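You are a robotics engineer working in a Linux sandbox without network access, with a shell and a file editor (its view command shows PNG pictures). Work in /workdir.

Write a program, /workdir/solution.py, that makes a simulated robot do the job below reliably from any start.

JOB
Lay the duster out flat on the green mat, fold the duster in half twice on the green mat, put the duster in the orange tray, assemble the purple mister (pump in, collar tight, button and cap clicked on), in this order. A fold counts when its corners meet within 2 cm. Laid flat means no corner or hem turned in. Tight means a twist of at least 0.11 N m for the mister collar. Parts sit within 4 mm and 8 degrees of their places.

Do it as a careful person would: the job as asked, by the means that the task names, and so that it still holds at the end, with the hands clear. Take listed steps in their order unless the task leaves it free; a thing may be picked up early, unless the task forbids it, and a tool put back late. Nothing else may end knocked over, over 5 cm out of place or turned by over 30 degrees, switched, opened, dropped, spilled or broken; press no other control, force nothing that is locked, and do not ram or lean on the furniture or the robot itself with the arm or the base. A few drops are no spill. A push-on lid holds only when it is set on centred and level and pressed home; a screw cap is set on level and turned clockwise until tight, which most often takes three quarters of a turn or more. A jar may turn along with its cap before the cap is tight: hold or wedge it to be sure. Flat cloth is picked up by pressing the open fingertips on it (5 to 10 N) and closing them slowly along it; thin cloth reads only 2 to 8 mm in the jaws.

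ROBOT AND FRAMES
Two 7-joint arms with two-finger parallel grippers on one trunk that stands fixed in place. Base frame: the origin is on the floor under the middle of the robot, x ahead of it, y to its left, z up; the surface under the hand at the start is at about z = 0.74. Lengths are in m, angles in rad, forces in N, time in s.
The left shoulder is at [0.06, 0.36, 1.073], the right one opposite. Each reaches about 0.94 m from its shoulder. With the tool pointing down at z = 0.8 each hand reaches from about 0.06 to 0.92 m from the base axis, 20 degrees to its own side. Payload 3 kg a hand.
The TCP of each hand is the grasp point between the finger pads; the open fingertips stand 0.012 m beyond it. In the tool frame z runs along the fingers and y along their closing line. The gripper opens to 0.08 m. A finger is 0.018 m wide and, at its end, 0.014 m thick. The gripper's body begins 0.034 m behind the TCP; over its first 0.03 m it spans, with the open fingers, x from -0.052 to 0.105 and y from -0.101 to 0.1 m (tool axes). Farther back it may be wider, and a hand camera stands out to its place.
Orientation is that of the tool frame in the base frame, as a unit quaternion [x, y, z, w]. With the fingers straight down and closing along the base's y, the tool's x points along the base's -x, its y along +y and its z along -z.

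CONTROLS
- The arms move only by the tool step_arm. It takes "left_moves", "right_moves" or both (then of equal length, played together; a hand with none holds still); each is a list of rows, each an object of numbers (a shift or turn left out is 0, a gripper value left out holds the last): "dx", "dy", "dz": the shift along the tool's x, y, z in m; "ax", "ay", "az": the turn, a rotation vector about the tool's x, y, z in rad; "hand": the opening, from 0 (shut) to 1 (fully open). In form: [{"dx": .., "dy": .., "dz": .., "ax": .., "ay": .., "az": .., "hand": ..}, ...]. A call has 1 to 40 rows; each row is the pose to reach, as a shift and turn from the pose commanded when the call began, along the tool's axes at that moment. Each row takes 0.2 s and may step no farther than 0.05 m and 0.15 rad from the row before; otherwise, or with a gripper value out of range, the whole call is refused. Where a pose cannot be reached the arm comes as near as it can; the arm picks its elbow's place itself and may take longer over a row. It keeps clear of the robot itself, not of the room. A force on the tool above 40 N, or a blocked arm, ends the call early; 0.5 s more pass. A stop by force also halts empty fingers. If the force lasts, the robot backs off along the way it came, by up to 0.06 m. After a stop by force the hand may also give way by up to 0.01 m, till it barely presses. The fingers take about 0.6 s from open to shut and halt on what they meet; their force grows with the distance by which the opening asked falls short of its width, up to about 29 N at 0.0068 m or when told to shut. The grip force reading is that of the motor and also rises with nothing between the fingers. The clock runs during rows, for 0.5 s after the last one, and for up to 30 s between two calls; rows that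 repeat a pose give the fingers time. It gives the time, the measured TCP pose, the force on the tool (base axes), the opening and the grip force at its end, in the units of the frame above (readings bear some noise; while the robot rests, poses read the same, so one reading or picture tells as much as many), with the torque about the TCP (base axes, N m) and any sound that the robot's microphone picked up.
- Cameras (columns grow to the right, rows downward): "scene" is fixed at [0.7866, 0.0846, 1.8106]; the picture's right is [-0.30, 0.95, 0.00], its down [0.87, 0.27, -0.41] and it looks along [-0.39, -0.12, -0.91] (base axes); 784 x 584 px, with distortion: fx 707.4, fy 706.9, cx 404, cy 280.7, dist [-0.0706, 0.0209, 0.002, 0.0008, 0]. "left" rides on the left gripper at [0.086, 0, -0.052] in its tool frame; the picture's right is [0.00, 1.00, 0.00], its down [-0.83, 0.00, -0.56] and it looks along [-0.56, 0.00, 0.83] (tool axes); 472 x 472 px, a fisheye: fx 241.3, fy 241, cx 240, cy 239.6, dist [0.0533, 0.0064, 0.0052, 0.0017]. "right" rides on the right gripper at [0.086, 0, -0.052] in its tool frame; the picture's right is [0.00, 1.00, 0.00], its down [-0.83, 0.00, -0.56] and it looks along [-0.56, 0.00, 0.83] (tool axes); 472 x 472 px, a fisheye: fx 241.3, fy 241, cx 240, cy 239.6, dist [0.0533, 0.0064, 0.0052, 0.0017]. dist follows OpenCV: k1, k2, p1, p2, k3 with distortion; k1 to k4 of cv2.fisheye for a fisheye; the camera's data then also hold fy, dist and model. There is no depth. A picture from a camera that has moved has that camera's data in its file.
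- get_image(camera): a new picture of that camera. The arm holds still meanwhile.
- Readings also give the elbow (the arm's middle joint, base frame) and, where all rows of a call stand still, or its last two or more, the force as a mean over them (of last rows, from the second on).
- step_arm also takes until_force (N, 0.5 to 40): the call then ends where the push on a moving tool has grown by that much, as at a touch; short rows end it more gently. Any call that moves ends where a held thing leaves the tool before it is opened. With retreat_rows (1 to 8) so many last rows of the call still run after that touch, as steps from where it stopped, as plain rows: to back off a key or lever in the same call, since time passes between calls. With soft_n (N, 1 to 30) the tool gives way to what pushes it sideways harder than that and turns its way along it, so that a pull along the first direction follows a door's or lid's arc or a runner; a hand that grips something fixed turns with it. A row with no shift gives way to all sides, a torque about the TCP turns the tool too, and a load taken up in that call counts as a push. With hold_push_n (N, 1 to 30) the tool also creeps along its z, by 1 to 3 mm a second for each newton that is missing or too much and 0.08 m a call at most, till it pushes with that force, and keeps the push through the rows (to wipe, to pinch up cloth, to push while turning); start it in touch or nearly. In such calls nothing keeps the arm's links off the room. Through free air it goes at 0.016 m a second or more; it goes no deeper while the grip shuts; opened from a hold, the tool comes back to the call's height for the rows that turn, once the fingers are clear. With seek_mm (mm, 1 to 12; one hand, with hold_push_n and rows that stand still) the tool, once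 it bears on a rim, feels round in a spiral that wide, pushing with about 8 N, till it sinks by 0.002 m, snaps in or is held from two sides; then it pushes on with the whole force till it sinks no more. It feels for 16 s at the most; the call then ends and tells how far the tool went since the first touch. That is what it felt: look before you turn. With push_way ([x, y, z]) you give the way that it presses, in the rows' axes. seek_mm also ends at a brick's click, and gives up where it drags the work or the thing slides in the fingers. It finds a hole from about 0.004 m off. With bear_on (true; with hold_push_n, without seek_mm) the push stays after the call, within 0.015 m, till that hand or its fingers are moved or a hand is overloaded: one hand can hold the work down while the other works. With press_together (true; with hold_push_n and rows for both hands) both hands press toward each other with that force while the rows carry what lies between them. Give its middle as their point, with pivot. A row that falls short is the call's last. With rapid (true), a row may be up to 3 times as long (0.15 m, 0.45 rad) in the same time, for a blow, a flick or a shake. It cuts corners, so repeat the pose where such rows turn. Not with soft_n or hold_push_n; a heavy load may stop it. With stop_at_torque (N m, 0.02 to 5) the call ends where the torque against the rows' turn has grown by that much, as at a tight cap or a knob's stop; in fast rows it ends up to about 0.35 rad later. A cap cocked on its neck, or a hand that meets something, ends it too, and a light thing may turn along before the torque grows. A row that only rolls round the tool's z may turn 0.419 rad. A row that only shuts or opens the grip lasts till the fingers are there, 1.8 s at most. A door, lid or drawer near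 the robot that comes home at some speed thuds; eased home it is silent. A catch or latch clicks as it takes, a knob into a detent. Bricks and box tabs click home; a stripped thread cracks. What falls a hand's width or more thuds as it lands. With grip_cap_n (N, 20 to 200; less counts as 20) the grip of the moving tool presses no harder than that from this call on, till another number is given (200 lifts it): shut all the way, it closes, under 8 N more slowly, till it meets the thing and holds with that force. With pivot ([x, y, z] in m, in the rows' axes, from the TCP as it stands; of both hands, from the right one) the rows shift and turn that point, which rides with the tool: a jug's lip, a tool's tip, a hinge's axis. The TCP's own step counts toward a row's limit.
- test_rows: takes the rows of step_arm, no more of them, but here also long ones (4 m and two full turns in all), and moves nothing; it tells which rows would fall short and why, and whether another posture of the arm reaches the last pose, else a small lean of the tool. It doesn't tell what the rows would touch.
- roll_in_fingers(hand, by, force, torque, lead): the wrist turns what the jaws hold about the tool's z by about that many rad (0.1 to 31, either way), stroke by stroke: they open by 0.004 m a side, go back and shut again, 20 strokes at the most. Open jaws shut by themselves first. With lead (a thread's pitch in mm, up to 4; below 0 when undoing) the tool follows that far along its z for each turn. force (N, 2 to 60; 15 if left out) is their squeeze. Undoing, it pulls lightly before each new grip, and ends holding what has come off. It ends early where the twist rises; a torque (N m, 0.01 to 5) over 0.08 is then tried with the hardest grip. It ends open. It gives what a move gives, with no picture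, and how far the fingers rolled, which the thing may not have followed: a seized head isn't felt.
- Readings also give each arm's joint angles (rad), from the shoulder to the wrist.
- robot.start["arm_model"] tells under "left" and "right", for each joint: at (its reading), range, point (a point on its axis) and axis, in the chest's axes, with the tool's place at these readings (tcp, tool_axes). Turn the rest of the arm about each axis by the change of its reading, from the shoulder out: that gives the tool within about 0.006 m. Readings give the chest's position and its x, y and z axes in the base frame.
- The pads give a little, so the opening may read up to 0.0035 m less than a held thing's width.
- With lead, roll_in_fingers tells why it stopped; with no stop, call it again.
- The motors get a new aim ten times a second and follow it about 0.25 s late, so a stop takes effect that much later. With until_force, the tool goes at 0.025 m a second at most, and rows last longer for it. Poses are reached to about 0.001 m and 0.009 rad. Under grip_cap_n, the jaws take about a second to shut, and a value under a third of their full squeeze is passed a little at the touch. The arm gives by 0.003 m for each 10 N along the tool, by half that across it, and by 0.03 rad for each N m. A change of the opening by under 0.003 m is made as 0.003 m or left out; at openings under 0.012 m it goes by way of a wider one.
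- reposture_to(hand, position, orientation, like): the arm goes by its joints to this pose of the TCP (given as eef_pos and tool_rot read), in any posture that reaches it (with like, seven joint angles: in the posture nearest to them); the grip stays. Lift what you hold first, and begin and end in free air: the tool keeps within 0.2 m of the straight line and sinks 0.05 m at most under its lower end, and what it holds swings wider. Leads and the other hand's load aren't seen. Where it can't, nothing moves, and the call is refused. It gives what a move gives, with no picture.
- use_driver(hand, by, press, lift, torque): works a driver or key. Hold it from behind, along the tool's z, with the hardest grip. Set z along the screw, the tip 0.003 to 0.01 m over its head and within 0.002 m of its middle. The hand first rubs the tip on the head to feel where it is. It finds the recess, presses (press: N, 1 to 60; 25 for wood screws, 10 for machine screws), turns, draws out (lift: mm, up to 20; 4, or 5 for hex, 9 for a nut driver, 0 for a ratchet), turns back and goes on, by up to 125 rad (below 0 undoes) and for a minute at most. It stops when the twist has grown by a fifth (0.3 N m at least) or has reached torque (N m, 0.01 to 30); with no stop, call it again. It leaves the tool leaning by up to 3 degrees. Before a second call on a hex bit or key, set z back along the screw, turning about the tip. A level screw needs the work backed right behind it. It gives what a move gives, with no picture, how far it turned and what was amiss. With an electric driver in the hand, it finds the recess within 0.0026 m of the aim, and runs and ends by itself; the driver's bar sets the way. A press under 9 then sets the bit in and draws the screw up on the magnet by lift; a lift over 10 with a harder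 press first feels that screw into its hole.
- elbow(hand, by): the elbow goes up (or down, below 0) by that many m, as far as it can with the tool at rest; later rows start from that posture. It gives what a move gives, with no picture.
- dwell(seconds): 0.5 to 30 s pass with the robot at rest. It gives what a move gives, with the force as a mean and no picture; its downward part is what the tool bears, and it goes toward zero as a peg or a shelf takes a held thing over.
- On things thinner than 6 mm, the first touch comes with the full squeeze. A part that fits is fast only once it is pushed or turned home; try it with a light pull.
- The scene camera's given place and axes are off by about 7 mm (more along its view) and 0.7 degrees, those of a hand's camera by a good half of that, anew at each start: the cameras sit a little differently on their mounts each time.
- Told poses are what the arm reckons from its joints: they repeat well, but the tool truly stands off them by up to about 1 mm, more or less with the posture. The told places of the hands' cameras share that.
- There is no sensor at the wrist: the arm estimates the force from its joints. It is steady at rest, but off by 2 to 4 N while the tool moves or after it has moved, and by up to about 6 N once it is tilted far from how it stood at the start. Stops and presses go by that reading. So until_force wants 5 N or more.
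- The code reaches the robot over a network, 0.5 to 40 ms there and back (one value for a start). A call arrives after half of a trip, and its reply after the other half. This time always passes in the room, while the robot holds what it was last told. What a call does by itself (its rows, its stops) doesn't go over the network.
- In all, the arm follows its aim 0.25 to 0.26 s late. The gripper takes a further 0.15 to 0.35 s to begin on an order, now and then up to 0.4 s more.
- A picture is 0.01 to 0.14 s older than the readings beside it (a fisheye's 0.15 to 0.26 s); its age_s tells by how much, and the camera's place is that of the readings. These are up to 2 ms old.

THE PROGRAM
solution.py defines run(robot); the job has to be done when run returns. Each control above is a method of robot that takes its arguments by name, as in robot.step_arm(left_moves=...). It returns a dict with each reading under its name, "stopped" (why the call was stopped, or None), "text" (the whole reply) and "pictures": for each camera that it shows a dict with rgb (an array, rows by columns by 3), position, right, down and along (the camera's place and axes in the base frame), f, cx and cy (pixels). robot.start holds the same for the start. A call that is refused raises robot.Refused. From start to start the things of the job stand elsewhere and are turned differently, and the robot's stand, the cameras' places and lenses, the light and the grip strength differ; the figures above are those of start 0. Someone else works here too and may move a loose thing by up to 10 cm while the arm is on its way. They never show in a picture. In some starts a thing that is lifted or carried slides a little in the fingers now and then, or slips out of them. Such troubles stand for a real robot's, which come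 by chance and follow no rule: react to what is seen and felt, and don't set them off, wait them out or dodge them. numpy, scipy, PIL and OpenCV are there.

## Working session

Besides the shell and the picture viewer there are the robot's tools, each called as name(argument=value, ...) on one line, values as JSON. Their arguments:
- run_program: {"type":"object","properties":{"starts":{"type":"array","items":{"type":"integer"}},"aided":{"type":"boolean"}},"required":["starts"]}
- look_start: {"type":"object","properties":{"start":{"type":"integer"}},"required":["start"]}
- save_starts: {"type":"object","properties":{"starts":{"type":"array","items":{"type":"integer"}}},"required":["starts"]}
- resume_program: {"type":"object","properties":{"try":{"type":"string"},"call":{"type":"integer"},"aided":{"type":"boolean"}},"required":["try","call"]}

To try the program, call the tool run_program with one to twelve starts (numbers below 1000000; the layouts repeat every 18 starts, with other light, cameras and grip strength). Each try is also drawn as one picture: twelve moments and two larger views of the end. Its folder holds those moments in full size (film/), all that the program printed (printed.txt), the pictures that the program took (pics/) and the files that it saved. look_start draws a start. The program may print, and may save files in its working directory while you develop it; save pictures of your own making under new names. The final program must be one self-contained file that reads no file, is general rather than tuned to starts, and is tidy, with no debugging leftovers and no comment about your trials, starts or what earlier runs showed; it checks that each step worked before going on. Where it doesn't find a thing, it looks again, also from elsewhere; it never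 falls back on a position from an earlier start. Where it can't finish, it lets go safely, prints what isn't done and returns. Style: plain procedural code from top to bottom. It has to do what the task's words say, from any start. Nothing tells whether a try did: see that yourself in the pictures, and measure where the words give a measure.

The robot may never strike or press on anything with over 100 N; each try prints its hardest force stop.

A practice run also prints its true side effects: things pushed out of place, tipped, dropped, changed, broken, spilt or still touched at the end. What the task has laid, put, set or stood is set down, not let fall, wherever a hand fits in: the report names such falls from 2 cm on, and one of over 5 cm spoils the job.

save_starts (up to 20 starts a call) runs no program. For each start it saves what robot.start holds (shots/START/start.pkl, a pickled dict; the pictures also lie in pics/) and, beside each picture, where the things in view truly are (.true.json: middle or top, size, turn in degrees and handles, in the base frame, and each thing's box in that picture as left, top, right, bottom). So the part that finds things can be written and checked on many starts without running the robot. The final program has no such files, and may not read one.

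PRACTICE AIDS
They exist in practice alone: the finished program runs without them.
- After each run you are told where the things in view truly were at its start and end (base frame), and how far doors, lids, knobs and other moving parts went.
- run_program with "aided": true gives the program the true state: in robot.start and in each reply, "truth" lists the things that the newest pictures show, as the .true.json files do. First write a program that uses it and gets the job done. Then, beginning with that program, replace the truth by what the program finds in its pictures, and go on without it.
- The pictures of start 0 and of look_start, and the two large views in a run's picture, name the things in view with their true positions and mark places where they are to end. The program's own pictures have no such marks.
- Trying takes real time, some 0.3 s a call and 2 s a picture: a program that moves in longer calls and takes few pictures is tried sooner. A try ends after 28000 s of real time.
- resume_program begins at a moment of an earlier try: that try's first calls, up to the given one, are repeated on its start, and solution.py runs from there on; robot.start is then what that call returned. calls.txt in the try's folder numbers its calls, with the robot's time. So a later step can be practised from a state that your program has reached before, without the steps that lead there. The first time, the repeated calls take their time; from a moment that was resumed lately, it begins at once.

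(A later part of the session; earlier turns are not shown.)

View /workdir/v/a.png

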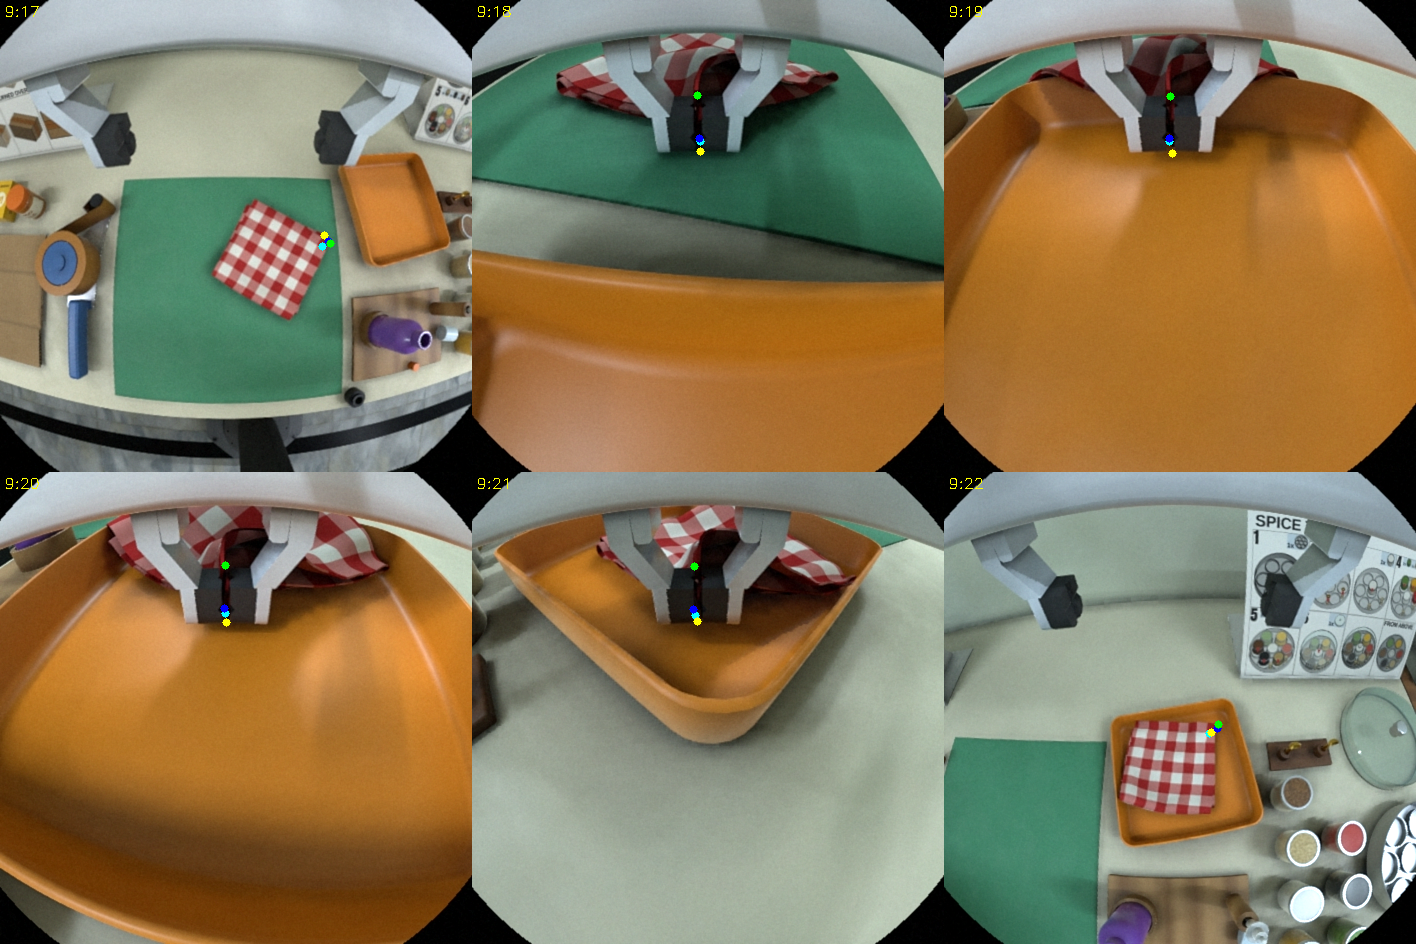

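```bash
cd /workdir; cat src/70_mister_move.py
```

```text
# ---------------------------------------------------------------- assembling the mister

# Each part's width, the stretch of its axis by which it is held, and how low along it the fingers may reach.
HOLD = {"pump": (0.013, -0.005, 0.007, -0.004), "collar": (0.032, -0.0085, 0.008, -0.012),
        "button": (0.016, -0.0075, 0.0075, -0.0115), "cap": (0.029, -0.016, 0.016, -0.016)}
RIM = {"pump": 0.03, "collar": 0.038, "button": 0.0125, "cap": 0.0335}         # so far over its seat a part is still free
TOLERANCE = {"pump": 0.002, "collar": 0.0008, "button": 0.0006, "cap": 0.0012}  # so far aside it still goes on
SEQUENCE = ("pump", "collar", "button", "cap")
PLAY = 0.012                    # how much wider than a part the jaws open
OVER_ALL = 0.935                # nothing on the board reaches this height


def into_hand(q, part):
    return np.r_[(part[:3] - q[:3]) @ axes(q), part[3:] @ axes(q)]


def out_of_hand(q, held):
    return np.r_[q[:3] + axes(q) @ held[:3], axes(q) @ held[3:]]


def upright_pitch(held):
    """The hand's pitch at which what it holds stands upright."""
    return float(np.arctan2(held[3], -held[5]))


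def under(ground, name, points):
    cells = np.clip(np.round((points[..., :2] - ground["origin"]) / ground["cell"]).astype(int), 0, len(ground["floor"]) - 1)
    return ground[name][cells[..., 0], cells[..., 1]]


def come_to_rest(shots, ground, kind, part):
    """Refit a part that stands or lies flat, with its posture and height taken as known."""
    ways = [np.sign(part[5]) * UP, unit(part[3:] * [1, 1, 0])]
    way = max(ways, key=lambda way: way @ part[3:])
    points = part_points(kind, np.r_[part[:3], way])
    drop = (points[:, 2] - under(ground, "floor", np.array([part[:3]]))).min()
    if kind.startswith("pump") or way @ part[3:] < np.cos(0.22) or abs(drop) > 0.0045:
        return part
    part = fit_part(shots, kind, np.r_[part[:3] - drop * UP, way], (0.004, 0.004, 0.0003, 0.01 if abs(way[2]) else 0.05), (2, 1.5))[0]
    return np.r_[part[:3], way if abs(way[2]) else unit(part[3:] * [1, 1, 0])]


def footprint(ground, kind, part):
    mask = np.zeros(ground["floor"].shape, np.uint8)
    for solid in SHAPE[kind]:
        cv2.fillConvexPoly(mask, cv2.convexHull(np.round(to_cells(ground, solid_points(solid, part))).astype(np.int32)), 1)
    return mask > 0


def room_around(ground, parts, wanted):
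    """For each cell of the space over the table, the distance to the nearest thing other than the wanted part."""
    top, known = ground["other"].copy(), ground["known"].copy()
    for kind, part in parts.items():
        own = footprint(ground, kind, part)
        top[grown(own, 3) | (grown(own, 7) & (top < 0.786))] = 0.0
        if kind != wanted:
            known[own] = np.maximum(known[own], part_points(kind, part)[:, 2].max())
    for blob in patches(top > 0.0, 40):
        if (top[blob] > 0.79).sum() < 300:
            top[grown(blob, 3)] = top.max()
    levels = TABLE + ground["cell"] * np.arange(92)
    room = np.stack([cv2.distanceTransform((np.maximum(top, known) < level).astype(np.uint8), cv2.DIST_L2, 5) for level in levels], -1)
    level_with = room.copy()
    for cells in range(1, 8):
        room[..., cells:] = np.minimum(room[..., cells:], np.hypot(level_with[..., :-cells], cells))
    return (np.minimum(room, 8) - 0.5) * ground["cell"]


def clearance(ground, room, places, body, fingers):
    """How far the hand keeps from the things around with its TCP at these places; below zero where it would touch the floor."""
    found = np.ones(len(places))
    for points, margin in ((fingers[::5], 0.002), (body[::9], 0.006), (fingers, 0.002), (body[body[:, 2] < 0.13], 0.006)):
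        points = places[found > 0, None] + points
        cells = np.round((points - np.r_[ground["origin"], TABLE]) / ground["cell"]).astype(int)
        distance = room[tuple(np.moveaxis(np.clip(cells, 0, np.array(room.shape) - 1), -1, 0))]
        found[found > 0] = np.minimum(found[found > 0], np.where(points[..., 2] < under(ground, "floor", points) + margin, -1.0, distance).min(-1))
    return found


def lying_pitch(held):
    """The pitch, of those possible near the table, that brings the held part nearest to lying on its side."""
    return min(np.arange(-0.42, 0.81, 0.02), key=lambda pitch: abs(np.cos(upright_pitch(held) - pitch)))


def can_lay_down(held):
    return abs(held[4]) < 0.05 and abs(np.cos(upright_pitch(held) - lying_pitch(held))) < 0.45


def pad_contact(kind, offsets, axis, beyond=0.0):
    """How much of the part's axis lies between the pads, with its middle at these places in the hand."""
    stations = np.linspace(*HOLD[kind][1:3], 25)
    line = offsets[..., None, :] + stations[:, None] * axis
    return ((np.abs(line[..., 0]) < 0.0088) & (line[..., 2] > -0.006) & (line[..., 2] < TIP + beyond)).mean(-1) * np.ptp(stations)


def ready_to_set(kind, offsets, axis, slack=0.0):
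    """Whether the part can go on the bottle as it is held: well in the pads, the right way up, and with the fingers off its seat."""
    reach = min(0.0, TIP * axis[2]) - 0.0095 * abs(axis[0]) - offsets @ axis
    fit = (reach > HOLD[kind][3] - slack) & (pad_contact(kind, offsets, axis, slack - 0.001) > 0.006 - slack)
    return fit & (np.abs(offsets[..., 1]) < 0.002) & (abs(axis[1]) < 0.05) & (axis[2] < -0.6 + 40 * slack)


def held_width(kind, held):
    return np.ptp(part_points(kind, held)[:, 1]) if abs(held[4]) > 0.05 else HOLD[kind][0]


def jaws_for(kind, held):
    return held_width(kind, held) + PLAY + 2 * abs(held[1])


def grasp_axes(kind, part):
    """The tool's axes for the ways to take a part: by its sides or, where it lies, also askew or by its ends."""
    up = part[3:]
    side = unit(np.cross(up, UP)) if abs(up[2]) < 0.9999 else np.array([0.0, 1.0, 0.0])
    closings = [turned(up * turn) @ side for turn in np.arange(0.0, 2 * np.pi, np.pi / 24)]
    closings += [turned(UP * np.pi / 12 * i) @ side for i in range(24) if i % 12 and kind != "pump" and abs(up[2]) < 0.5]
    for closing in closings:
        for tilt in np.arange(-0.8, 0.81, 0.1) if abs(closing[2]) < 0.47 else ():
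            along = turned(closing * tilt) @ unit(closing * closing[2] - UP)
            yield np.c_[np.cross(closing, along), closing, along]


def plan_grasp(ground, room, kind, part):
    """The hand and the pose to take a part best: clear of all else, well in the pads and, if that can be, ready to be set on the bottle.
    In a tight spot the hand may stand off to one side, so that one finger sweeps the part to the other."""
    plain = np.array([[x, 0.0, z] for x in np.arange(-0.01, 0.011, 0.002) for z in np.arange(-0.003, 0.02, 0.0015)])
    ways, best = [], (-9.0, None, None)
    for matrix in grasp_axes(kind, part):
        axis = part[3:] @ matrix
        held = np.r_[0.0, 0.0, 0.0, axis]
        merits = ramp(pad_contact(kind, plain, axis), 0.0, 0.012) - 40 * np.linalg.norm(np.cross(plain - [0.0, 0.0, 0.004], axis), axis=1)
        merits -= 0.3 * np.arccos(-matrix[2, 2]) + abs(np.sin(2 * np.arcsin(np.clip(axis[1], -1, 1)))) - (part[5] < -0.5 and can_lay_down(held))
        merits[pad_contact(kind, plain, axis, 0.0) < 0.004] -= 1.0
        merits[pad_contact(kind, plain, axis, 0.0035) < 0.005] = -99.0
        ready = ready_to_set(kind, plain, axis) * (2.2 - 0.6 * abs(upright_pitch(held)))
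        for hand in HANDS:
            q = pose_of(hand, part[:3], matrix)
            for aside in np.linspace(-0.5, 0.5, 5) * (FULL_OPEN - jaws_for(kind, held)) if can_reach(hand, q) else ():
                cost = 0.05 * abs(q[3] - middle_yaw(hand, q)) + (hand == "left") + (0.5 + 20 * abs(aside) if aside else -ready)
                ways.append((merits - cost, hand, q, matrix, np.r_[0.0, aside, 0.0, axis]))
    for merits, hand, q, matrix, held in sorted(ways, key=lambda way: -way[0].max()):
        tried = merits + 4.0 > best[0]
        if tried.any():
            places = part[:3] - (plain[tried] + held[:3]) @ matrix.T
            widths = np.linspace(jaws_for(kind, held * [0, 0, 0, 1, 1, 1]), jaws_for(kind, held), 3 if held[1] else 1)
            fingers = np.concatenate([finger_points(np.zeros(6), width) for width in widths]) @ DOWN
            clear = clearance(ground, room, places, BODY @ matrix.T, fingers @ matrix.T)
            fitness = merits[tried] + np.interp(clear, [0.0, 0.0009, 0.005, 0.012], [-99.0, 0.6, 3.0, 4.0])
            q = np.r_[places[np.argmax(fitness)], q[3:]]
            if fitness.max() > best[0] and all(posture(hand, np.r_[q[:2], z, q[3:]]) is not None for z in (q[2], 0.95)):
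                best = (fitness.max(), hand, q)
                note = ("PLAN", kind, hand, q.round(3), "fit", round(best[0], 2), "clear", round(float(clear[np.argmax(fitness)]), 4), "held", into_hand(q, part).round(4), "ready", ready_to_set(kind, into_hand(q, part)[:3], held[3:]))  #dev
    log(*(note if best[1] else ("PLAN", kind, None)))  #dev
    return best[1:]


def settle(hand, q):
    """Correct the hand's pose till it reads as asked."""
    for _ in range(3):
        gap = tool(hand) - q
        if np.linalg.norm(gap[:3]) > 0.0005 or np.linalg.norm(gap[4:]) > 0.008:
            creep(hand, q, rest=1)


def make_way_for(hand):
    if hand == "left":
        travel({"right": pose([0.25, -0.72], 1.15, 0.0)}, 1.1)
    else:
        travel({"left": parking("left")})


def safe_height(kind, q, held):
    """The TCP's height at which the hand and what it holds are over everything."""
    points = np.concatenate([body_points(q), finger_points(q, 0.04), part_points(kind, out_of_hand(q, held))])
    return q[2] + OVER_ALL - points[:, 2].min()


def grips(hand, kind, held):
    return HOLD[kind][0] - 0.004 - 0.007 * abs(held[4]) < opening(hand) < held_width(kind, held) + 0.003


def has_something(hand):
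    return opening(hand) > 0.0015


def release(hand, kind, held):
    set_jaws({hand: max(opening(hand), held_width(kind, held) + PLAY)})
    creep(hand, shifted(tool(hand), [0, 0, 0.05]), leaned_to_reach(hand, shifted(tool(hand), [0, 0, 0.14])), step=0.04)


def hidden(ground, shot, part):
    """Whether something known stands between the camera and the part."""
    line = part[:3] + np.linspace(0.05, 1.0, 60)[:, None] * (viewpoint(shot)[0] - part[:3])
    return (under(ground, "known", line) > line[:, 2]).any()


def pick_up(shots, ground, parts, kind):
    """Take the part, with a last look from close by. Returns the hand and where the part is in it, or None for both."""
    part = parts[kind]
    name = "pump head" if kind == "pump" and part[2] > 0.8 else kind
    room = room_around(ground, parts, kind)
    for _ in range(3):
        hand, q = plan_grasp(ground, room, kind, part)
        if hand is None:
            return None, None
        held = into_hand(q, part)
        make_way_for(hand)
        set_jaws({hand: jaws_for(kind, held)})
        if travel({hand: shifted(q, [0, 0, 0.045])}, safe_height(kind, q, np.r_[0, 0, 0, 0, 0, 1]) + 0.04, step=0.045, rest=2):
            return None, None
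        shots = shots + [picture(hand)]
        seen, share = fit_part(shots[-1:], name, part, (0.003, 0.003, 0.0004, 0.03), (7, 4, 2), (2, 1.5))
        log("CLOSE", kind, "p%d" % now["npic"], ((seen - part)[:3] * 1000).round(1), round(share, 2), error_of(kind, seen), error_of(kind, part), hidden(ground, shots[-1], part))  #dev
        if hidden(ground, shots[-1], part):
            break
        if share < 0.35 or np.linalg.norm((seen - part)[:2]) > 0.006:
            return None, None
        part = right_way_round(shots, kind, np.r_[(seen[:2] + part[:2]) / 2, part[2:]])
        if part[3:] @ seen[3:] > 0:
            break
    q[:3] = part[:3] - axes(q) @ held[:3]
    if not creep(hand, shifted(q, [0, 0, 0.03]), shifted(q, [0, 0, 0.003]), until_force=8):
        settle(hand, q)
        held[[0, 2]] = into_hand(tool(hand), part)[[0, 2]]
        set_jaws({hand: 0.0}, grip_cap_n=20)
        if grips(hand, kind, held):
            check_held(hand, kind, held, "GRIPPED")  #dev
            return hand, held
    release(hand, kind, held)
    return None, None


def carry(hand, kind, held, goal):
    """Over everything to the goal. Tells whether the part is still in the hand there."""
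    here = tool(hand)
    turning = np.linalg.norm((goal - here)[4:]) > 0.3
    height = max(safe_height(kind, here, held), safe_height(kind, goal, held)) + (0.08 if turning else 0.04)
    stop = creep(hand, raised(hand, here, height), step=0.04) or travel({hand: goal}, height, step=0.04, turn=0.14, rest=1)
    return not stop and has_something(hand)


def holding_pose(hand, held, place, pitch, yaws):
    """The pose that holds the part's middle at this place, with the yaw that the arm takes most easily."""
    poses = []
    for yaw in yaws:
        q = pose([0.0, 0.0], 0.0, yaw, pitch)
        q = unwound(hand, shifted(q, place - axes(q) @ held[:3]))
        joints = [posture(hand, shifted(q, [0, 0, up])) for up in (0.0, 0.12)] if can_reach(hand, q) else [None]
        if all(one is not None for one in joints):
            low, high = np.array(now["arm_model"][hand]["range"]).T
            poses.append((min(np.minimum(joints[0] - low, high - joints[0]).min(), 0.6) - 0.05 * abs(q[3] - tool(hand)[3]), q))
    return max(poses, key=lambda one: one[0])[1] if poses else None


def open_place():
    if "stage" in now: return now["stage"]  #dev
    return at_mat(np.clip(0.55 - now["mat"][0], -0.1, 0.1), -0.07)


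def put_on_mat(hand, kind, held):
    """Set the part down in the open: upright if the hand can do that, else on its side and with its closed end to the left."""
    held = held * [1, 0, 1, 1, 1, 1]
    pitch = np.clip(upright_pitch(held), -0.42, 0.8)
    if kind == "pump" or abs(upright_pitch(held) - pitch) > 0.15:
        pitch = lying_pitch(held) if can_lay_down(held) else np.clip(np.arcsin(axes(tool(hand))[2, 0]), -0.42, 0.8)
    pitch = 0.0 if abs(held[4]) > 0.9 else pitch
    way = np.pi / 2 - bearing(axes(pose([0, 0], 0, 0, pitch)) @ held[3:])
    for turns in ([0.0], [-0.6, 0.6], [-1.2, 1.2], [-2.0, 2.0, np.pi]):
        q = holding_pose(hand, held, np.r_[open_place(), 0.81], pitch, way + np.array(turns))
        if q is not None:
            carry(hand, kind, held, q)
            break
    q = tool(hand)
    creep(hand, shifted(q, [0, 0, MAT_TOP - 0.001 - part_points(kind, out_of_hand(q, held))[:, 2].min()]), until_force=5)
    release(hand, kind, held)


def push(hand, force, rows=6):
    """Press straight down where the hand is. Tells whether something snapped."""
    order("step_arm", **{hand + "_moves": [{}] * rows}, hold_push_n=force, push_way=(-UP @ axes(tool(hand))).tolist())
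    return "snap" in now["text"]


def look_at_held(hand, kind, held):
    """A picture, and where it shows the upright part to be."""
    shot, felt = picture(hand), out_of_hand(tool(hand), held)
    part, share = fit_part([shot], kind, felt, (0.0012, 0.0012, 0.005, 0.08 if kind == "pump" else 0.02), (10, 6, 3), (2, 1.5))
    log("HELD", kind, "p%d" % now["npic"], ((into_hand(tool(hand), part) - held) * [1000, 1000, 1000, 57, 57, 57]).round(1), round(share, 2), "err felt", in_tool(hand, kind, felt), "seen", in_tool(hand, kind, part), opening(hand))  #dev
    keep_note(kind=kind, hand=hand, held=held, bottle=now["bottle"])  #dev
    return shot, part


def feel_home(hand, kind, q):
    """Lower the part. Where it stops short of its seat, lift it a little and try the likeliest spot that is left."""
    line = np.arange(-0.007, 0.007, 0.0001)
    spots = np.stack(np.meshgrid(line, line, indexing="ij"), -1)
    spread = 0.002 + 0.0015 * np.linalg.norm(q[4:])
    chance = (1 + (spots @ heading(q[3]) / spread) ** 2 + (spots @ heading(q[3] + np.pi / 2) / 0.0008) ** 2) ** -2.5
    height = RIM[kind]
    for _ in range(32 if kind == "button" else 12):
        best = np.argmax(ndimage.gaussian_filter(chance, TOLERANCE[kind] / 0.0002))
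        aim = shifted(q, spots.reshape(-1, 2)[best])
        settle(hand, shifted(aim, [0, 0, height]))
        creep(hand, shifted(aim, [0, 0, -0.005]), step=0.003, until_force=5)
        snapped = "snap" in now["text"]
        log("PECK", kind, ((aim - q)[:2] * 1000).round(1), ((tool(hand) - q)[:3] * 1000).round(1), snapped)  #dev
        if not snapped and kind != "pump" and tool(hand)[2] < q[2] + {"collar": 0.014, "button": 0.005, "cap": 0.0055}[kind]:
            snapped = push(hand, 8 if kind == "collar" else 15)
            log("PUSHED", kind, ((tool(hand) - q)[:3] * 1000).round(1), now[hand + "_force"], snapped)  #dev
        if snapped or (kind in ("pump", "collar") and tool(hand)[2] < q[2] + 0.004):
            return True
        if not has_something(hand) or (kind == "cap" and tool(hand)[2] > q[2] + 0.025):
            break
        chance *= 1 - 0.85 * np.exp(-(np.linalg.norm(spots - (tool(hand) - q)[:2], axis=-1) / TOLERANCE[kind]) ** 4)
        height = min(RIM[kind], tool(hand)[2] - q[2] + 0.003)
        creep(hand, np.r_[tool(hand)[:2], q[2] + height, q[3:]])
    return False


def set_on(hand, kind, held):
    """Bring the part over the bottle, aim by the hand's camera, and lower it to its seat.
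    Returns whether it got there, and how it is held."""
    above = 0.135 if kind == "pump" else RIM[kind] + 0.04
    yaws = np.arange(0.0, 2 * np.pi, np.pi / 8)
    for _ in range(3):
        q = holding_pose(hand, held, seat(kind)[:3], upright_pitch(held), yaws)
        if q is None or not carry(hand, kind, held, shifted(q, [0, 0, above])):
            return False, held
        first, part = look_at_held(hand, kind, held)
        seen = into_hand(tool(hand), part)
        if np.linalg.norm((seen - held)[[0, 2]]) < 0.004 and abs(upright_pitch(seen) - upright_pitch(held)) < 0.035:
            break
        held, yaws = np.r_[seen[0], 0.0, seen[2], unit(seen[3:] * [1, 0, 1])], [q[3]]
    creep(hand, shifted(q, [0, 0, RIM[kind]]), rest=1, until_force=6)
    if not has_something(hand) or tool(hand)[2] > q[2] + RIM[kind] + 0.012:
        return False, held
    second, part = look_at_held(hand, kind, held)
    name, z = ("bottle", BOTTLE_TOP) if kind in ("pump", "collar") else ("collar on", COLLAR_TIGHT)
    target, share = fit_part([first, second], name, np.r_[now["bottle"][:2], z, UP], (0.0015, 0.0015, 0.0006, 0.003), (8, 4, 2), (2, 1.5))
    log("AIM", kind, q.round(3), ((target - now["bottle"])[:2] * 1000).round(1), round(share, 2), error_of(name, target), "survey", error_of("bottle", now["bottle"]))  #dev
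    slid = part[2] - out_of_hand(tool(hand), held)[2]
    return feel_home(hand, kind, np.r_[(tool(hand)[:3] + target[:3] - part[:3])[:2], q[2] - slid * (abs(slid) > 0.003), q[3:]]), held


def press_home(kind):
    """Shut fingertips press the button or the cap down. Tells whether it snapped on."""
    top = seat(kind)[2] + SHAPE[kind][0][-1][1] + TIP
    q = holding_pose("right", np.zeros(6), np.r_[now["bottle"][:2], top], 0.0, [0.0, 0.8, 1.6])
    if travel({"right": shifted(q, [0, 0, 0.02])}, 1.0, {"right": 0.0}, rest=3):
        return False
    creep("right", shifted(q, [0, 0, -0.002]), step=0.003, until_force=6)
    snapped = "snap" in now["text"] or push("right", 18)
    lift(["right"])
    return snapped


def tighten():
    """Screw the collar down. The hand presses the bottle into its socket, which then holds it against more than the twist that is asked for."""
    q = unwound("right", pose(now["bottle"][:2], 0.883, 0.0))
    q[3] = middle_yaw("right", q) + 2.3
    twists = []
    for stroke in range(6):
        q[2] = max(0.8775, 0.883 - 0.0022 * stroke)
        if move("right", q, rest=1) if stroke else travel({"right": q}, 0.98, {"right": 0.05}, step=0.04, rest=1):
            return False
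        settle("right", q)
        set_jaws({"right": 0.0}, grip_cap_n=200)
        readings = []
        for _ in range(6):
            order("step_arm", right_moves=[{"az": 0.26 * (i + 1)} for i in range(3)], hold_push_n=8 if stroke < 2 else 24, bear_on=True)
            readings.append(now["right_torque"][2])
        twists.append(np.mean(readings))
        log("STROKE", stroke, np.round(readings, 2), round(twists[-1], 3), tool("right")[:3].round(4))  #dev
        set_jaws({"right": 0.05})
        if stroke >= 3 and twists[-1] - np.mean(twists[:2]) > 0.13:
            break
    lift(["right"], 0.11)
    return twists[-1] - np.mean(twists[:2]) > 0.13


def board_middle():
    return now["bottle"][:2] + [-0.04, -0.075]


def find_parts(shots, centre, kinds):
    """Where these parts are, as far as they are to be seen."""
    parts = {}
    for kind in kinds:
        for name in ("pump head", "pump") if kind == "pump" else (kind,):
            part = None if kind in parts else find_part(shots, name, centre)
            if part is not None and np.linalg.norm((part - now["bottle"])[:2]) > 0.03:
                parts[kind] = part
    return parts


def try_part(shots, centre, parts, kind):
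    """One try at putting the part on. Returns where to look next, and whether the part was felt to go home."""
    ground = map_surroundings(shots, centre)
    parts = {name: come_to_rest(shots, ground, name, part) for name, part in parts.items()}
    parts.update({name: seat(name) for name in SEAT if SEQUENCE.index(name) < SEQUENCE.index(kind)})
    hand, held = pick_up(shots, ground, parts, kind)
    if hand is None:
        return centre, False
    home, held = set_on(hand, kind, held) if ready_to_set(kind, held[:3], held[3:], 0.002) else (False, held)
    if home:
        release(hand, kind, held)
        return board_middle(), True
    if has_something(hand):
        put_on_mat(hand, kind, held)
        return open_place(), False
    lost = tool(hand)[:2]
    release(hand, kind, held)
    return lost, False


def look_round(centre):
    """A survey. Near the bottle, it also tells anew where that stands."""
    make_way_for("right")
    shots = survey(centre)
    bottle = find_part(shots, "bottle", centre) if np.linalg.norm(centre - now["bottle"][:2]) < 0.15 else None
    if bottle is not None:
        now["bottle"] = np.r_[bottle[:2], BOTTLE_TOP, UP]
    return shots


def put_on(kind, shots):
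    """Find the part and put it on the bottle, beginning with these pictures of the board. Returns pictures that show it there, or None."""
    centre, home, elsewhere = board_middle(), False, []
    for _ in range(12):
        seated = np.linalg.norm(centre - board_middle()) < 0.02 and on_bottle(shots, kind) is not None
        if seated and (home or kind in ("pump", "collar")):
            return shots
        parts = {} if seated else find_parts(shots, centre, SEQUENCE[SEQUENCE.index(kind):])
        if kind == "pump" and kind in parts and "holder" not in now:
            now["holder"] = (parts[kind][:3] - 0.036 * parts[kind][3:] - now["bottle"][:3])[:2]
        if seated:
            home = press_home(kind)
        elif kind not in parts and home:
            return shots
        elif kind not in parts:
            elsewhere = elsewhere or [board_middle(), open_place(), board_middle() + [0.2, 0.0], board_middle() + [0.05, -0.2], at_mat(0.0, 0.12)]
            centre = elsewhere.pop(0)
        elif np.linalg.norm(parts[kind][:2] - centre) > 0.16:
            centre = parts[kind][:2]
        else:
            (centre, home), elsewhere = try_part(shots, centre, parts, kind), []
        shots = look_round(centre)
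    return None


def assemble_mister():
    """Returns what isn't done, or None."""
    shots = look_round(board_middle())
    for kind in SEQUENCE:
        shots = put_on(kind, shots)
        if shots is None:
            return "the mister's " + kind + " is not on"
        for tries_left in (1, 0) if kind == "collar" else ():
            twisted, shots = tighten(), look_round(board_middle())
            collar = on_bottle(shots, kind)
            if twisted and collar is not None and collar[2] < COLLAR_TIGHT + 0.004:
                break
            if not tries_left:
                return "the mister's collar is not tight"
    return None
```

```bash
cd /workdir; cat src/60_mister_see.py; cat dev/mh.py dev/m8.py dev/e50.py
```

```text
# ---------------------------------------------------------------- seeing the mister
# A part is [x, y, z, ux, uy, uz]: the middle of its head and the way along its axis, away from its open end.
# Its shape is a list of convex solids, each a list of rings (radius, height over that middle).

SHAPE = {"bottle": [[(0.026, -0.107), (0.026, -0.041), (0.024, -0.033), (0.0185, -0.024), (0.0125, -0.018)], [(0.012, -0.02), (0.012, 0.0)]],
         "pump": [[(0.0055, -0.034), (0.0055, -0.008)], [(0.012, -0.008), (0.012, -0.006)], [(0.0065, -0.006), (0.0065, 0.007)],
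                  [(0.0025, 0.007), (0.0025, 0.017)], [(0.002, -0.121), (0.002, -0.034)]],
         "collar": [[(0.016, -0.0095), (0.016, 0.009)], [(0.0108, 0.009), (0.0108, 0.0155)]],
         "button": [[(0.008, -0.0085), (0.008, 0.0085)]],
         "cap": [[(0.0145, -0.0175), (0.0145, 0.0175)]]}
SHAPE.update({"pump head": SHAPE["pump"][:-1], "pump on": SHAPE["pump"][1:-1], "collar on": SHAPE["collar"],
              "button on": SHAPE["button"], "cap on": SHAPE["cap"], "hole": [[(0.007, 0.0155)]]})
BOARD_TOP, BOTTLE_TOP, PUMP_IN_HOLDER = 0.748, 0.873, 0.869
SEAT = {"pump": 0.881, "collar": 0.8745, "button": 0.899, "cap": 0.8955}
COLLAR_TIGHT = 0.8685


def ramp(values, low, high):
    return np.clip((values - low) / (high - low), 0.0, 1.0)


def likeness(shot):
    """For each kind of thing, how much each pixel has its colour. The table's cream is the reference."""
    if "likeness" not in shot:
        red, blue, light = np.stack(tints(shot["rgb"], 0.7)) - now["cream"][shot["camera"]][:, None, None]
        cream = (np.abs(blue - red) < 0.06) & (np.abs(red) < 0.05) & (light > -0.45)
        light -= np.median(light[cream]) if cream.sum() > 3000 else 0.0
        cool, brightest = blue - red, light + np.maximum(np.maximum(red, blue), 0.0) - (red + blue) / 3
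        pale = ramp(red, -0.42, -0.27) * ramp(blue, 0.55, 0.4) * ramp(light, -1.25, -0.95)
        shot["likeness"] = {"bottle": ramp(blue, 0.15, 0.6) * ramp(red, 0.0, 0.15), "button": ramp(cool, -0.5, -1.0) * ramp(red, 0.25, 0.42) * ramp(blue, -0.1, -0.3),
                            "pump": pale * ramp(cool, 0.02, 0.13), "cap": pale * ramp(cool, 0.04, 0.22), "collar": ramp(brightest, -0.45, -1.1),
                            "hole": ramp(light, -1.45, -2.3),
                            "table": (cool > -0.14) & (cool < 0.09) & (np.abs(red) < 0.1) & (light > -1.3),
                            "wood": (np.abs(cool + 0.45) < 0.22) & (np.abs(red - 0.22) < 0.11) & (light < -0.1),
                            "mat": (red < -0.3) & (cool > 0.2), "tray": closed(red > 0.3, 9), "light": light}
    return shot["likeness"]


def solid_points(solid, part):
    side = unit(np.cross(part[3:], [0.6, 0.5, 0.4] if abs(part[3:] @ [0.6, 0.5, 0.4]) < 0.8 else UP))
    circle = heading(np.linspace(0.0, 2 * np.pi, 28, endpoint=False)).T @ [side, np.cross(part[3:], side)]
    return np.concatenate([part[:3] + radius * circle + height * part[3:] for radius, height in solid])


def part_points(kind, part):
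    return np.concatenate([solid_points(solid, part) for solid in SHAPE[kind]])


def silhouette(shot, kind, part):
    """Points of the part that lie on its outline in the picture, and the outline's normals there."""
    hulls = []
    for solid in SHAPE[kind]:
        points = solid_points(solid, part)
        pixels = project(shot, points)
        corners = cv2.convexHull(pixels.astype(np.float32), returnPoints=False)[:, 0]
        hulls.append((points[np.r_[corners, corners[0]]], pixels[np.r_[corners, corners[0]]]))
    found = []
    for points, pixels in hulls:
        run = np.r_[0.0, np.cumsum(np.linalg.norm(np.diff(pixels, axis=0), axis=1))]
        stops = np.linspace(0.0, run[-1], int(np.clip(run[-1] / 2.5, 8, 60)), endpoint=False)
        edge = np.diff(pixels, axis=0)[np.searchsorted(run, stops, "right") - 1]
        marks = np.stack([np.interp(stops, run, points[:, k]) for k in range(3)], 1)
        rows = np.c_[marks, edge[:, ::-1] * [1, -1] / (np.linalg.norm(edge, axis=1, keepdims=True) + 1e-9)]
        found += [row for row, pixel in zip(rows, project(shot, marks).tolist())
                  if all(other is pixels or cv2.pointPolygonTest(other.astype(np.float32), pixel, True) < -1.0 for _, other in hulls)]
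    found = np.reshape(found, (-1, 5))
    return found[:, :3], found[:, 3:]


def edges_near(shot, kind, part, reach, by_colour=True):
    """For each point of the outline that is in sight: the point, its normal, the pixel where the part's colour ends
    (or else where there is any edge), and how sharply."""
    points, normals = silhouette(shot, kind, part)
    pixels = project(shot, points)
    seen = in_sight(shot, pixels)
    if seen.sum() < 4:
        return points[:0], normals[:0], pixels[:0], np.zeros(0)
    points, normals, pixels = points[seen], normals[seen], pixels[seen]
    steps = np.arange(-reach - 1.25, reach + 1.26, 0.25)
    image = likeness(shot)[kind.split()[0]] if by_colour else cv2.GaussianBlur(shot["rgb"].astype(np.float32), (0, 0), 0.6)
    profile = sample(image.astype(np.float32), pixels[:, None] + steps[None, :, None] * normals[:, None])
    fall, steps = profile[:, :-10] - profile[:, 10:], steps[5:-5]
    if not by_colour:
        fall = np.linalg.norm(fall, axis=-1) / (profile.mean((1, 2))[:, None] + 30)
    best = np.argmax(fall - 0.15 * np.abs(steps) / reach, 1)
    peak = fall[np.arange(len(best)), best]
    weights = np.maximum(fall - 0.6 * peak[:, None], 1e-6) * (np.abs(steps - steps[best][:, None]) < 1.6)
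    return points, normals, pixels + ((weights @ steps) / weights.sum(1))[:, None] * normals, np.maximum(peak, 0.0)


def fit_part(shots, kind, guess, leeway=(0.02, 0.02, 0.005, 0.5), reaches=(6, 4, 2.5, 1.5), fine=()):
    """Fit the shape's outline to the pictures. Leeway is how far x, y, z and the axis may differ from the guess.
    Edges are sought within so many pixels, by the part's colour and then, in the fine rounds, by any contrast.
    Returns the part and the share of its outline that the pictures bear out."""
    def misses(change):
        shift, spin = change[:3], turned(change[3:6])
        parts = [(part[:3] + shift - guess[:3]) / leeway[:3], (spin @ part[3:] - guess[3:]) / leeway[3], [change[3:6] @ part[3:] / 0.01, change[6] / 0.5]]
        for (shot, _), (points, normals, pixels, sharpness) in zip(outlines, edges):
            gaps = (((pixels - project(shot, part[:3] + shift + (points - part[:3]) @ spin.T)) * normals).sum(1) - change[6]) / (0.4 + 0.25 * reach)
            parts.append(np.sign(gaps) * np.sqrt(np.log1p(gaps ** 2) * min(1.0, 30 / (len(gaps) + 1))) * ramp(sharpness, 0.15, 0.6) * (1.0 + 0.25 * reach))
        return np.concatenate(parts)

    part = guess
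    outlines = [(shot, kind) for shot in shots]
    outlines += [(shot, "hole") for shot in shots if kind == "collar" and unit(viewpoint(shot)[0] - guess[:3]) @ guess[3:] > 0.35]
    for i, reach in enumerate(reaches + fine):
        edges = [edges_near(shot, name, part, reach, i < len(reaches)) for shot, name in outlines]
        change = least_squares(misses, np.zeros(7), x_scale=[0.001] * 3 + [0.05] * 3 + [0.5], max_nfev=6).x
        part = np.r_[part[:3] + change[:3], turned(change[3:6]) @ part[3:]]
    proof = [ramp(edges_near(shot, name, part, 0.75, bool(reaches))[3], 0.1, 0.6) for shot, name in outlines]
    return part, float(sum(map(np.sum, proof)) / max(sum(map(len, proof[:len(shots)])), 20))


def table_mask(shots, places):
    """Which of these places are on the table."""
    votes = sum(sample((likeness(shot)["table"] | likeness(shot)["mat"]).astype(np.uint8), pixels) * in_sight(shot, pixels)
                for shot in shots for pixels in [project(shot, np.dstack([places, np.full(places.shape[:2], TABLE)]))])
    rim = outline(patches(closed(opened(votes >= min(2, len(shots)), 2), 4))[0])
    return cv2.fillConvexPoly(np.zeros(places.shape[:2], np.uint8), cv2.convexHull(rim.astype(np.int32)), 1) > 0


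def likely_spots(shots, kind, centre, z):
    """Where the pictures agree on a spot of the part's colour and size on this level; the likeliest first."""
    line = np.arange(-0.32, 0.32, 0.003)
    places = np.stack(np.meshgrid(centre[0] + line, centre[1] + line, indexing="ij"), -1)
    total, count = 0.0, 0.0
    for shot in shots:
        pixels = project(shot, np.dstack([places, np.full(places.shape[:2], z)]))
        seen = in_sight(shot, pixels)
        total, count = total + seen * sample(likeness(shot)[kind.split()[0]].astype(np.float32), pixels), count + seen
    size = max(ring[0] for solid in SHAPE[kind] for ring in solid) / 0.003
    mean = total / np.maximum(count, min(2, len(shots)))
    response = ndimage.gaussian_filter(mean, 0.55 * size) - ndimage.gaussian_filter(mean, 1.6 * size)
    response *= grown(table_mask(shots, places), 1)
    peaks = np.argwhere((response == ndimage.maximum_filter(response, int(3 * size))) & (response > 0.12))
    return [np.r_[places[i, j], z] for i, j in sorted(peaks, key=lambda cell: -response[tuple(cell)])[:4]]


def right_way_round(shots, kind, part):
    """The closed end of the button or the cap looks plain, if a little brighter toward the top, and the open one doesn't."""
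    if kind not in ("button", "cap"):
        return part
    (radius, height), votes = SHAPE[kind][0][-1], 0.0
    for shot in shots:
        sight = viewpoint(shot)[0] - part[:3]
        facing = unit(sight) @ part[3:]
        own, share = fit_part([shot], kind, part, (0.002, 0.002, 0.002, 0.03), (3, 1.5))
        points = solid_points([(radius * ring, np.sign(facing) * height) for ring in np.arange(0.05, 0.7, 0.1)], own)
        pixels, rise = project(shot, points), points[:, 2] - points[:, 2].mean()
        if abs(facing) > 0.2 and share > 0.5 and in_sight(shot, pixels).all():
            light = sample(likeness(shot)["light"].astype(np.float32), pixels)
            light = light - rise * max(0.0, light @ rise / (rise @ rise + 1e-6))
            votes += facing * abs(facing) / (sight @ sight) * np.clip(np.log(light.std() / (0.065 if kind == "cap" else 0.14)), -1.0, 1.0)
            log("HOLLOW", kind, np.round([facing, np.linalg.norm(sight), light.std(), np.median(light), share], 2))  #dev
    return part * [1, 1, 1, -1, -1, -1] if votes > 0 else part


def find_part(shots, kind, centre):
    """The best fit among the likely spots and the ways that the part can stand or lie; None if the pictures don't bear it out."""
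    lying = [np.r_[heading(angle), 0.0] for angle in np.arange(0.0, np.pi if kind in ("button", "cap") else 2 * np.pi, np.pi / 4)]
    if kind == "bottle":
        guesses = [np.r_[spot[:2], BOTTLE_TOP, UP] for spot in likely_spots(shots, kind, centre, 0.83)[:1]]
    elif kind == "pump head":
        guesses = [np.r_[spot, UP] for spot in likely_spots(shots, kind, centre, PUMP_IN_HOLDER - 0.003)]
    elif kind == "pump":
        ways = [np.r_[heading(angle), 0.09] for angle in np.arange(0.0, 2 * np.pi, np.pi / 8)]
        guesses = [np.r_[spot + 0.007 * way, way] for spot in likely_spots(shots, kind, centre, TABLE + 0.014) for way in ways]
    else:
        level = TABLE + 0.003 + SHAPE[kind][0][0][0]
        guesses = [np.r_[spot, way] for spot in likely_spots(shots, kind, centre, level) for way in [UP] + lying]
    rough = sorted((fit_part(shots, kind, guess, reaches=(7, 4, 2)) for guess in guesses), key=lambda fit: -fit[1])
    fits = [fit_part(shots, kind, part, reaches=(3, 2, 1.5)) for part, _ in rough[:3]]
    part, share = max(fits, key=lambda fit: fit[1], default=(None, 0.0))
    log("FOUND", kind, None if part is None else part.round(4), [round(f[1], 2) for f in fits], [round(f[1], 2) for f in rough[:8]])  #dev
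    return right_way_round(shots, kind, part) if share > 0.5 else None


def seat(kind):
    return np.r_[now["bottle"][:2], SEAT[kind], UP]


def on_bottle(shots, kind):
    """The part as it sits on the bottle, or None."""
    part, share = fit_part(shots, kind + " on", seat(kind), (0.003, 0.003, 0.008, 0.15), (6, 4, 2, 1.5))
    log("ON", kind, ((part - seat(kind)) * [1000, 1000, 1000, 57, 57, 57]).round(1), round(share, 2), error_of(kind, part))  #dev
    return part if share > 0.5 else None


def look_for_bottle():
    for spot in (at_mat(-0.05, -0.3), at_mat(0.0, -0.5), at_mat(0.15, -0.3), at_mat(0.0, 0.0)):
        shots = [look_from("right", view_pose("right", spot + by, 1.1, 0.0, 0.3)) for by in ([0.0, 0.07], [0.0, -0.07])]
        bottle = find_part(shots, "bottle", spot)
        if bottle is not None:
            return bottle
    return None


def survey(centre):
    """Pictures of a spot and what lies round it, from five sides."""
    shots = []
    for offset, yaw in (((-0.12, 0.09), -0.65), ((-0.03, -0.01), 0.0), ((-0.1, -0.11), 0.8), ((0.09, -0.13), 2.2), ((0.12, 0.03), 3.3)):
        height, pitch = (0.995, -0.1) if abs(offset[0]) > 0.05 else (1.035, 0.4)
        q = view_pose("right", centre + offset, height, yaw, pitch)
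        while stretch("right", q) < 0.27:
            q = shifted(q, [0.01, 0.005])
        travel({"right": q}, 0.99, {"right": FULL_OPEN}, rest=1)
        shots.append(picture("right"))
    return shots


def map_surroundings(shots, centre):
    """The height of the floor, of the known things, and of all else: what no picture can look through onto table, mat or board."""
    line = np.arange(-0.33, 0.33, 0.002)
    places = np.stack(np.meshgrid(centre[0] + line, centre[1] + line, indexing="ij"), -1)
    ground = {"origin": places[0, 0], "cell": 0.002}

    def seen_as(name, shot, z):
        pixels = project(shot, np.dstack([places, np.full(places.shape[:2], z)]))
        return (sample(shot[name].astype(np.uint8), pixels) > 0) & in_sight(shot, pixels)

    shots = [dict(shot, **likeness(shot)) for shot in shots]
    from_bottle, from_holder = (np.linalg.norm(places - now["bottle"][:2] - by, axis=-1) for by in (0.0, now.get("holder", 0.0)))
    table, board = table_mask(shots, places), np.zeros(places.shape[:2], np.uint8)
    wood = opened((sum(seen_as("wood", shot, BOARD_TOP) for shot in shots) >= 2) | (from_bottle < 0.042), 5)
    cv2.fillConvexPoly(board, np.round(cv2.boxPoints(cv2.minAreaRect(outline(patches(wood)[0])))).astype(np.int32), 1)
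    for shot in shots:
        pixels = np.stack(np.meshgrid(*map(np.arange, shot["rgb"].shape[1::-1])), -1)
        cells = to_cells(ground, on_level(shot, pixels, TABLE + 0.004))
        beyond, wooden = (sample(mask.astype(np.uint8), cells) > 0 for mask in (grown(~table, 2), grown(board, 3)))
        in_tray = off_tray(on_level(shot, pixels, TRAY_RIM - 0.01)) < 0.012
        shot["bare"] = opened(closed(shot["table"] | shot["mat"] | beyond | (shot["wood"] & wooden) | (shot["tray"] & in_tray), 1), 6)
    other = np.zeros(board.shape)
    for z in np.arange(0.7545, 0.795, 0.004):
        other[sum(seen_as("bare", shot, z) for shot in shots) == 0] = z
    known = np.select([from_bottle < 0.013, from_bottle < 0.028, from_holder < 0.015, off_tray(places) < -0.01, off_tray(places) < 0.0, from_bottle < 0.035],
                      [BOTTLE_TOP, 0.85, 0.834, TRAY_RIM - 0.01, TRAY_RIM, 0.768])
    floor = np.select([board > 0, on_mat(places)], [BOARD_TOP, MAT_TOP], TABLE)
    return dict(ground, floor=floor, known=known, other=ndimage.grey_opening(other * (off_tray(places) > 0.004), 3))
NAME={'bottle':'mister bottle','pump':'mister pump','collar':'mister collar','button':'spray button','cap':'mister cap'}
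OFF={'bottle':0.0625,'pump':0.052,'collar':-0.003,'button':0,'cap':0}
def error_of(kind,part):
    kind=kind.split()[0]; t=truth(NAME[kind])
    return None if t is None else ((part[:3]-OFF[kind]*part[3:]-t['centre'])*1000).round(1)
def check_held(hand,kind,held,tag):
    if not now.get('truth'): return
    shot=picture(hand); t=truth(NAME[kind]); b=truth('mister bottle'); p=truth('mister pump')
    part=out_of_hand(tool(hand),held); e=error_of(kind,part)
    seen,share=fit_part([shot],kind,part,(0.003,0.003,0.003,0.1),(6,3,2,1.5))
    log(tag,kind,'p%d'%now['npic'],'call',now['calls'],'err(tool)',None if e is None else (e@axes(tool(hand))).round(1),'seen',((into_hand(tool(hand),seen)-held)*[1000,1000,1000,57,57,57]).round(1),round(share,2),'true',t and (t['centre'],t['tilt']),'bottle',b and b['centre'][:2],'pump',p and p['centre'])
def in_tool(hand,kind,part):
    e=error_of(kind,part)
    return None if e is None else (e@axes(tool(hand))).round(1)
def keep_note(**k):
    pickle.dump(k,open(f"n{now['npic']:03d}.pkl",'wb'))
def true_offset(kind):
    t=truth(NAME[kind]); b=truth('mister bottle'); p=truth('mister pump')
    if t is None or b is None: return None
    return ((np.array(t['centre'])-b['centre'])[:2]*1000).round(1), t['centre'][2], t['tilt'], 'bottle', b['centre'][:2], b['tilt'], 'pump', p and (((np.array(p['centre'])-b['centre'])[:2]*1000).round(1), p['tilt'])
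def dev_stage():
    view=look_at_duster(); pts=cell_places(view)[view['mask']][::20]
    c=[at_mat(x,y) for x in np.arange(-0.15,0.16,0.03) for y in np.arange(-0.13,0.14,0.03)]
    c=[p for p in c if 0.42<p[0]<0.62 and p[1]<0.2]
    now['stage']=max(c,key=lambda p:min(np.linalg.norm(pts-p,axis=1).min(),0.11)-0.1*p[1])
    log('STAGE',now['stage'],np.linalg.norm(pts-now['stage'],axis=1).min())
def run(robot):
    begin(robot); find_mat(robot.start); dev_stage()
    make_way_for('right')
    now['tray']=look_for_tray(); now['bottle']=look_for_bottle()
    log('BOTTLE',error_of('bottle',now['bottle']))
    left=assemble_mister(); log('MISSING',left); print('missing',left)
    travel({h:parking(h) for h in HANDS},1.05)
import traceback
def run(robot):
    begin(robot); k=start_number(); t0=time.time(); now['until']=t0+2400; now['peek']=1
    now['iron']=(0,1.0,8.0)[k%3]
    find_mat(robot.start); make_way_for('right'); look_for_tray(); now['bottle']=look_for_bottle()
    try: log('RESULT duster',put_duster_away(),'call',now['calls'],'t',now['time'],round(time.time()-t0))
    except Exception: log('RESULT ERROR',traceback.format_exc())
    try: log('RESULT mister',assemble_mister(),'call',now['calls'],'t',now['time'],round(time.time()-t0))
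    except Exception: log('RESULT ERROR',traceback.format_exc())
    clear_hands()
```

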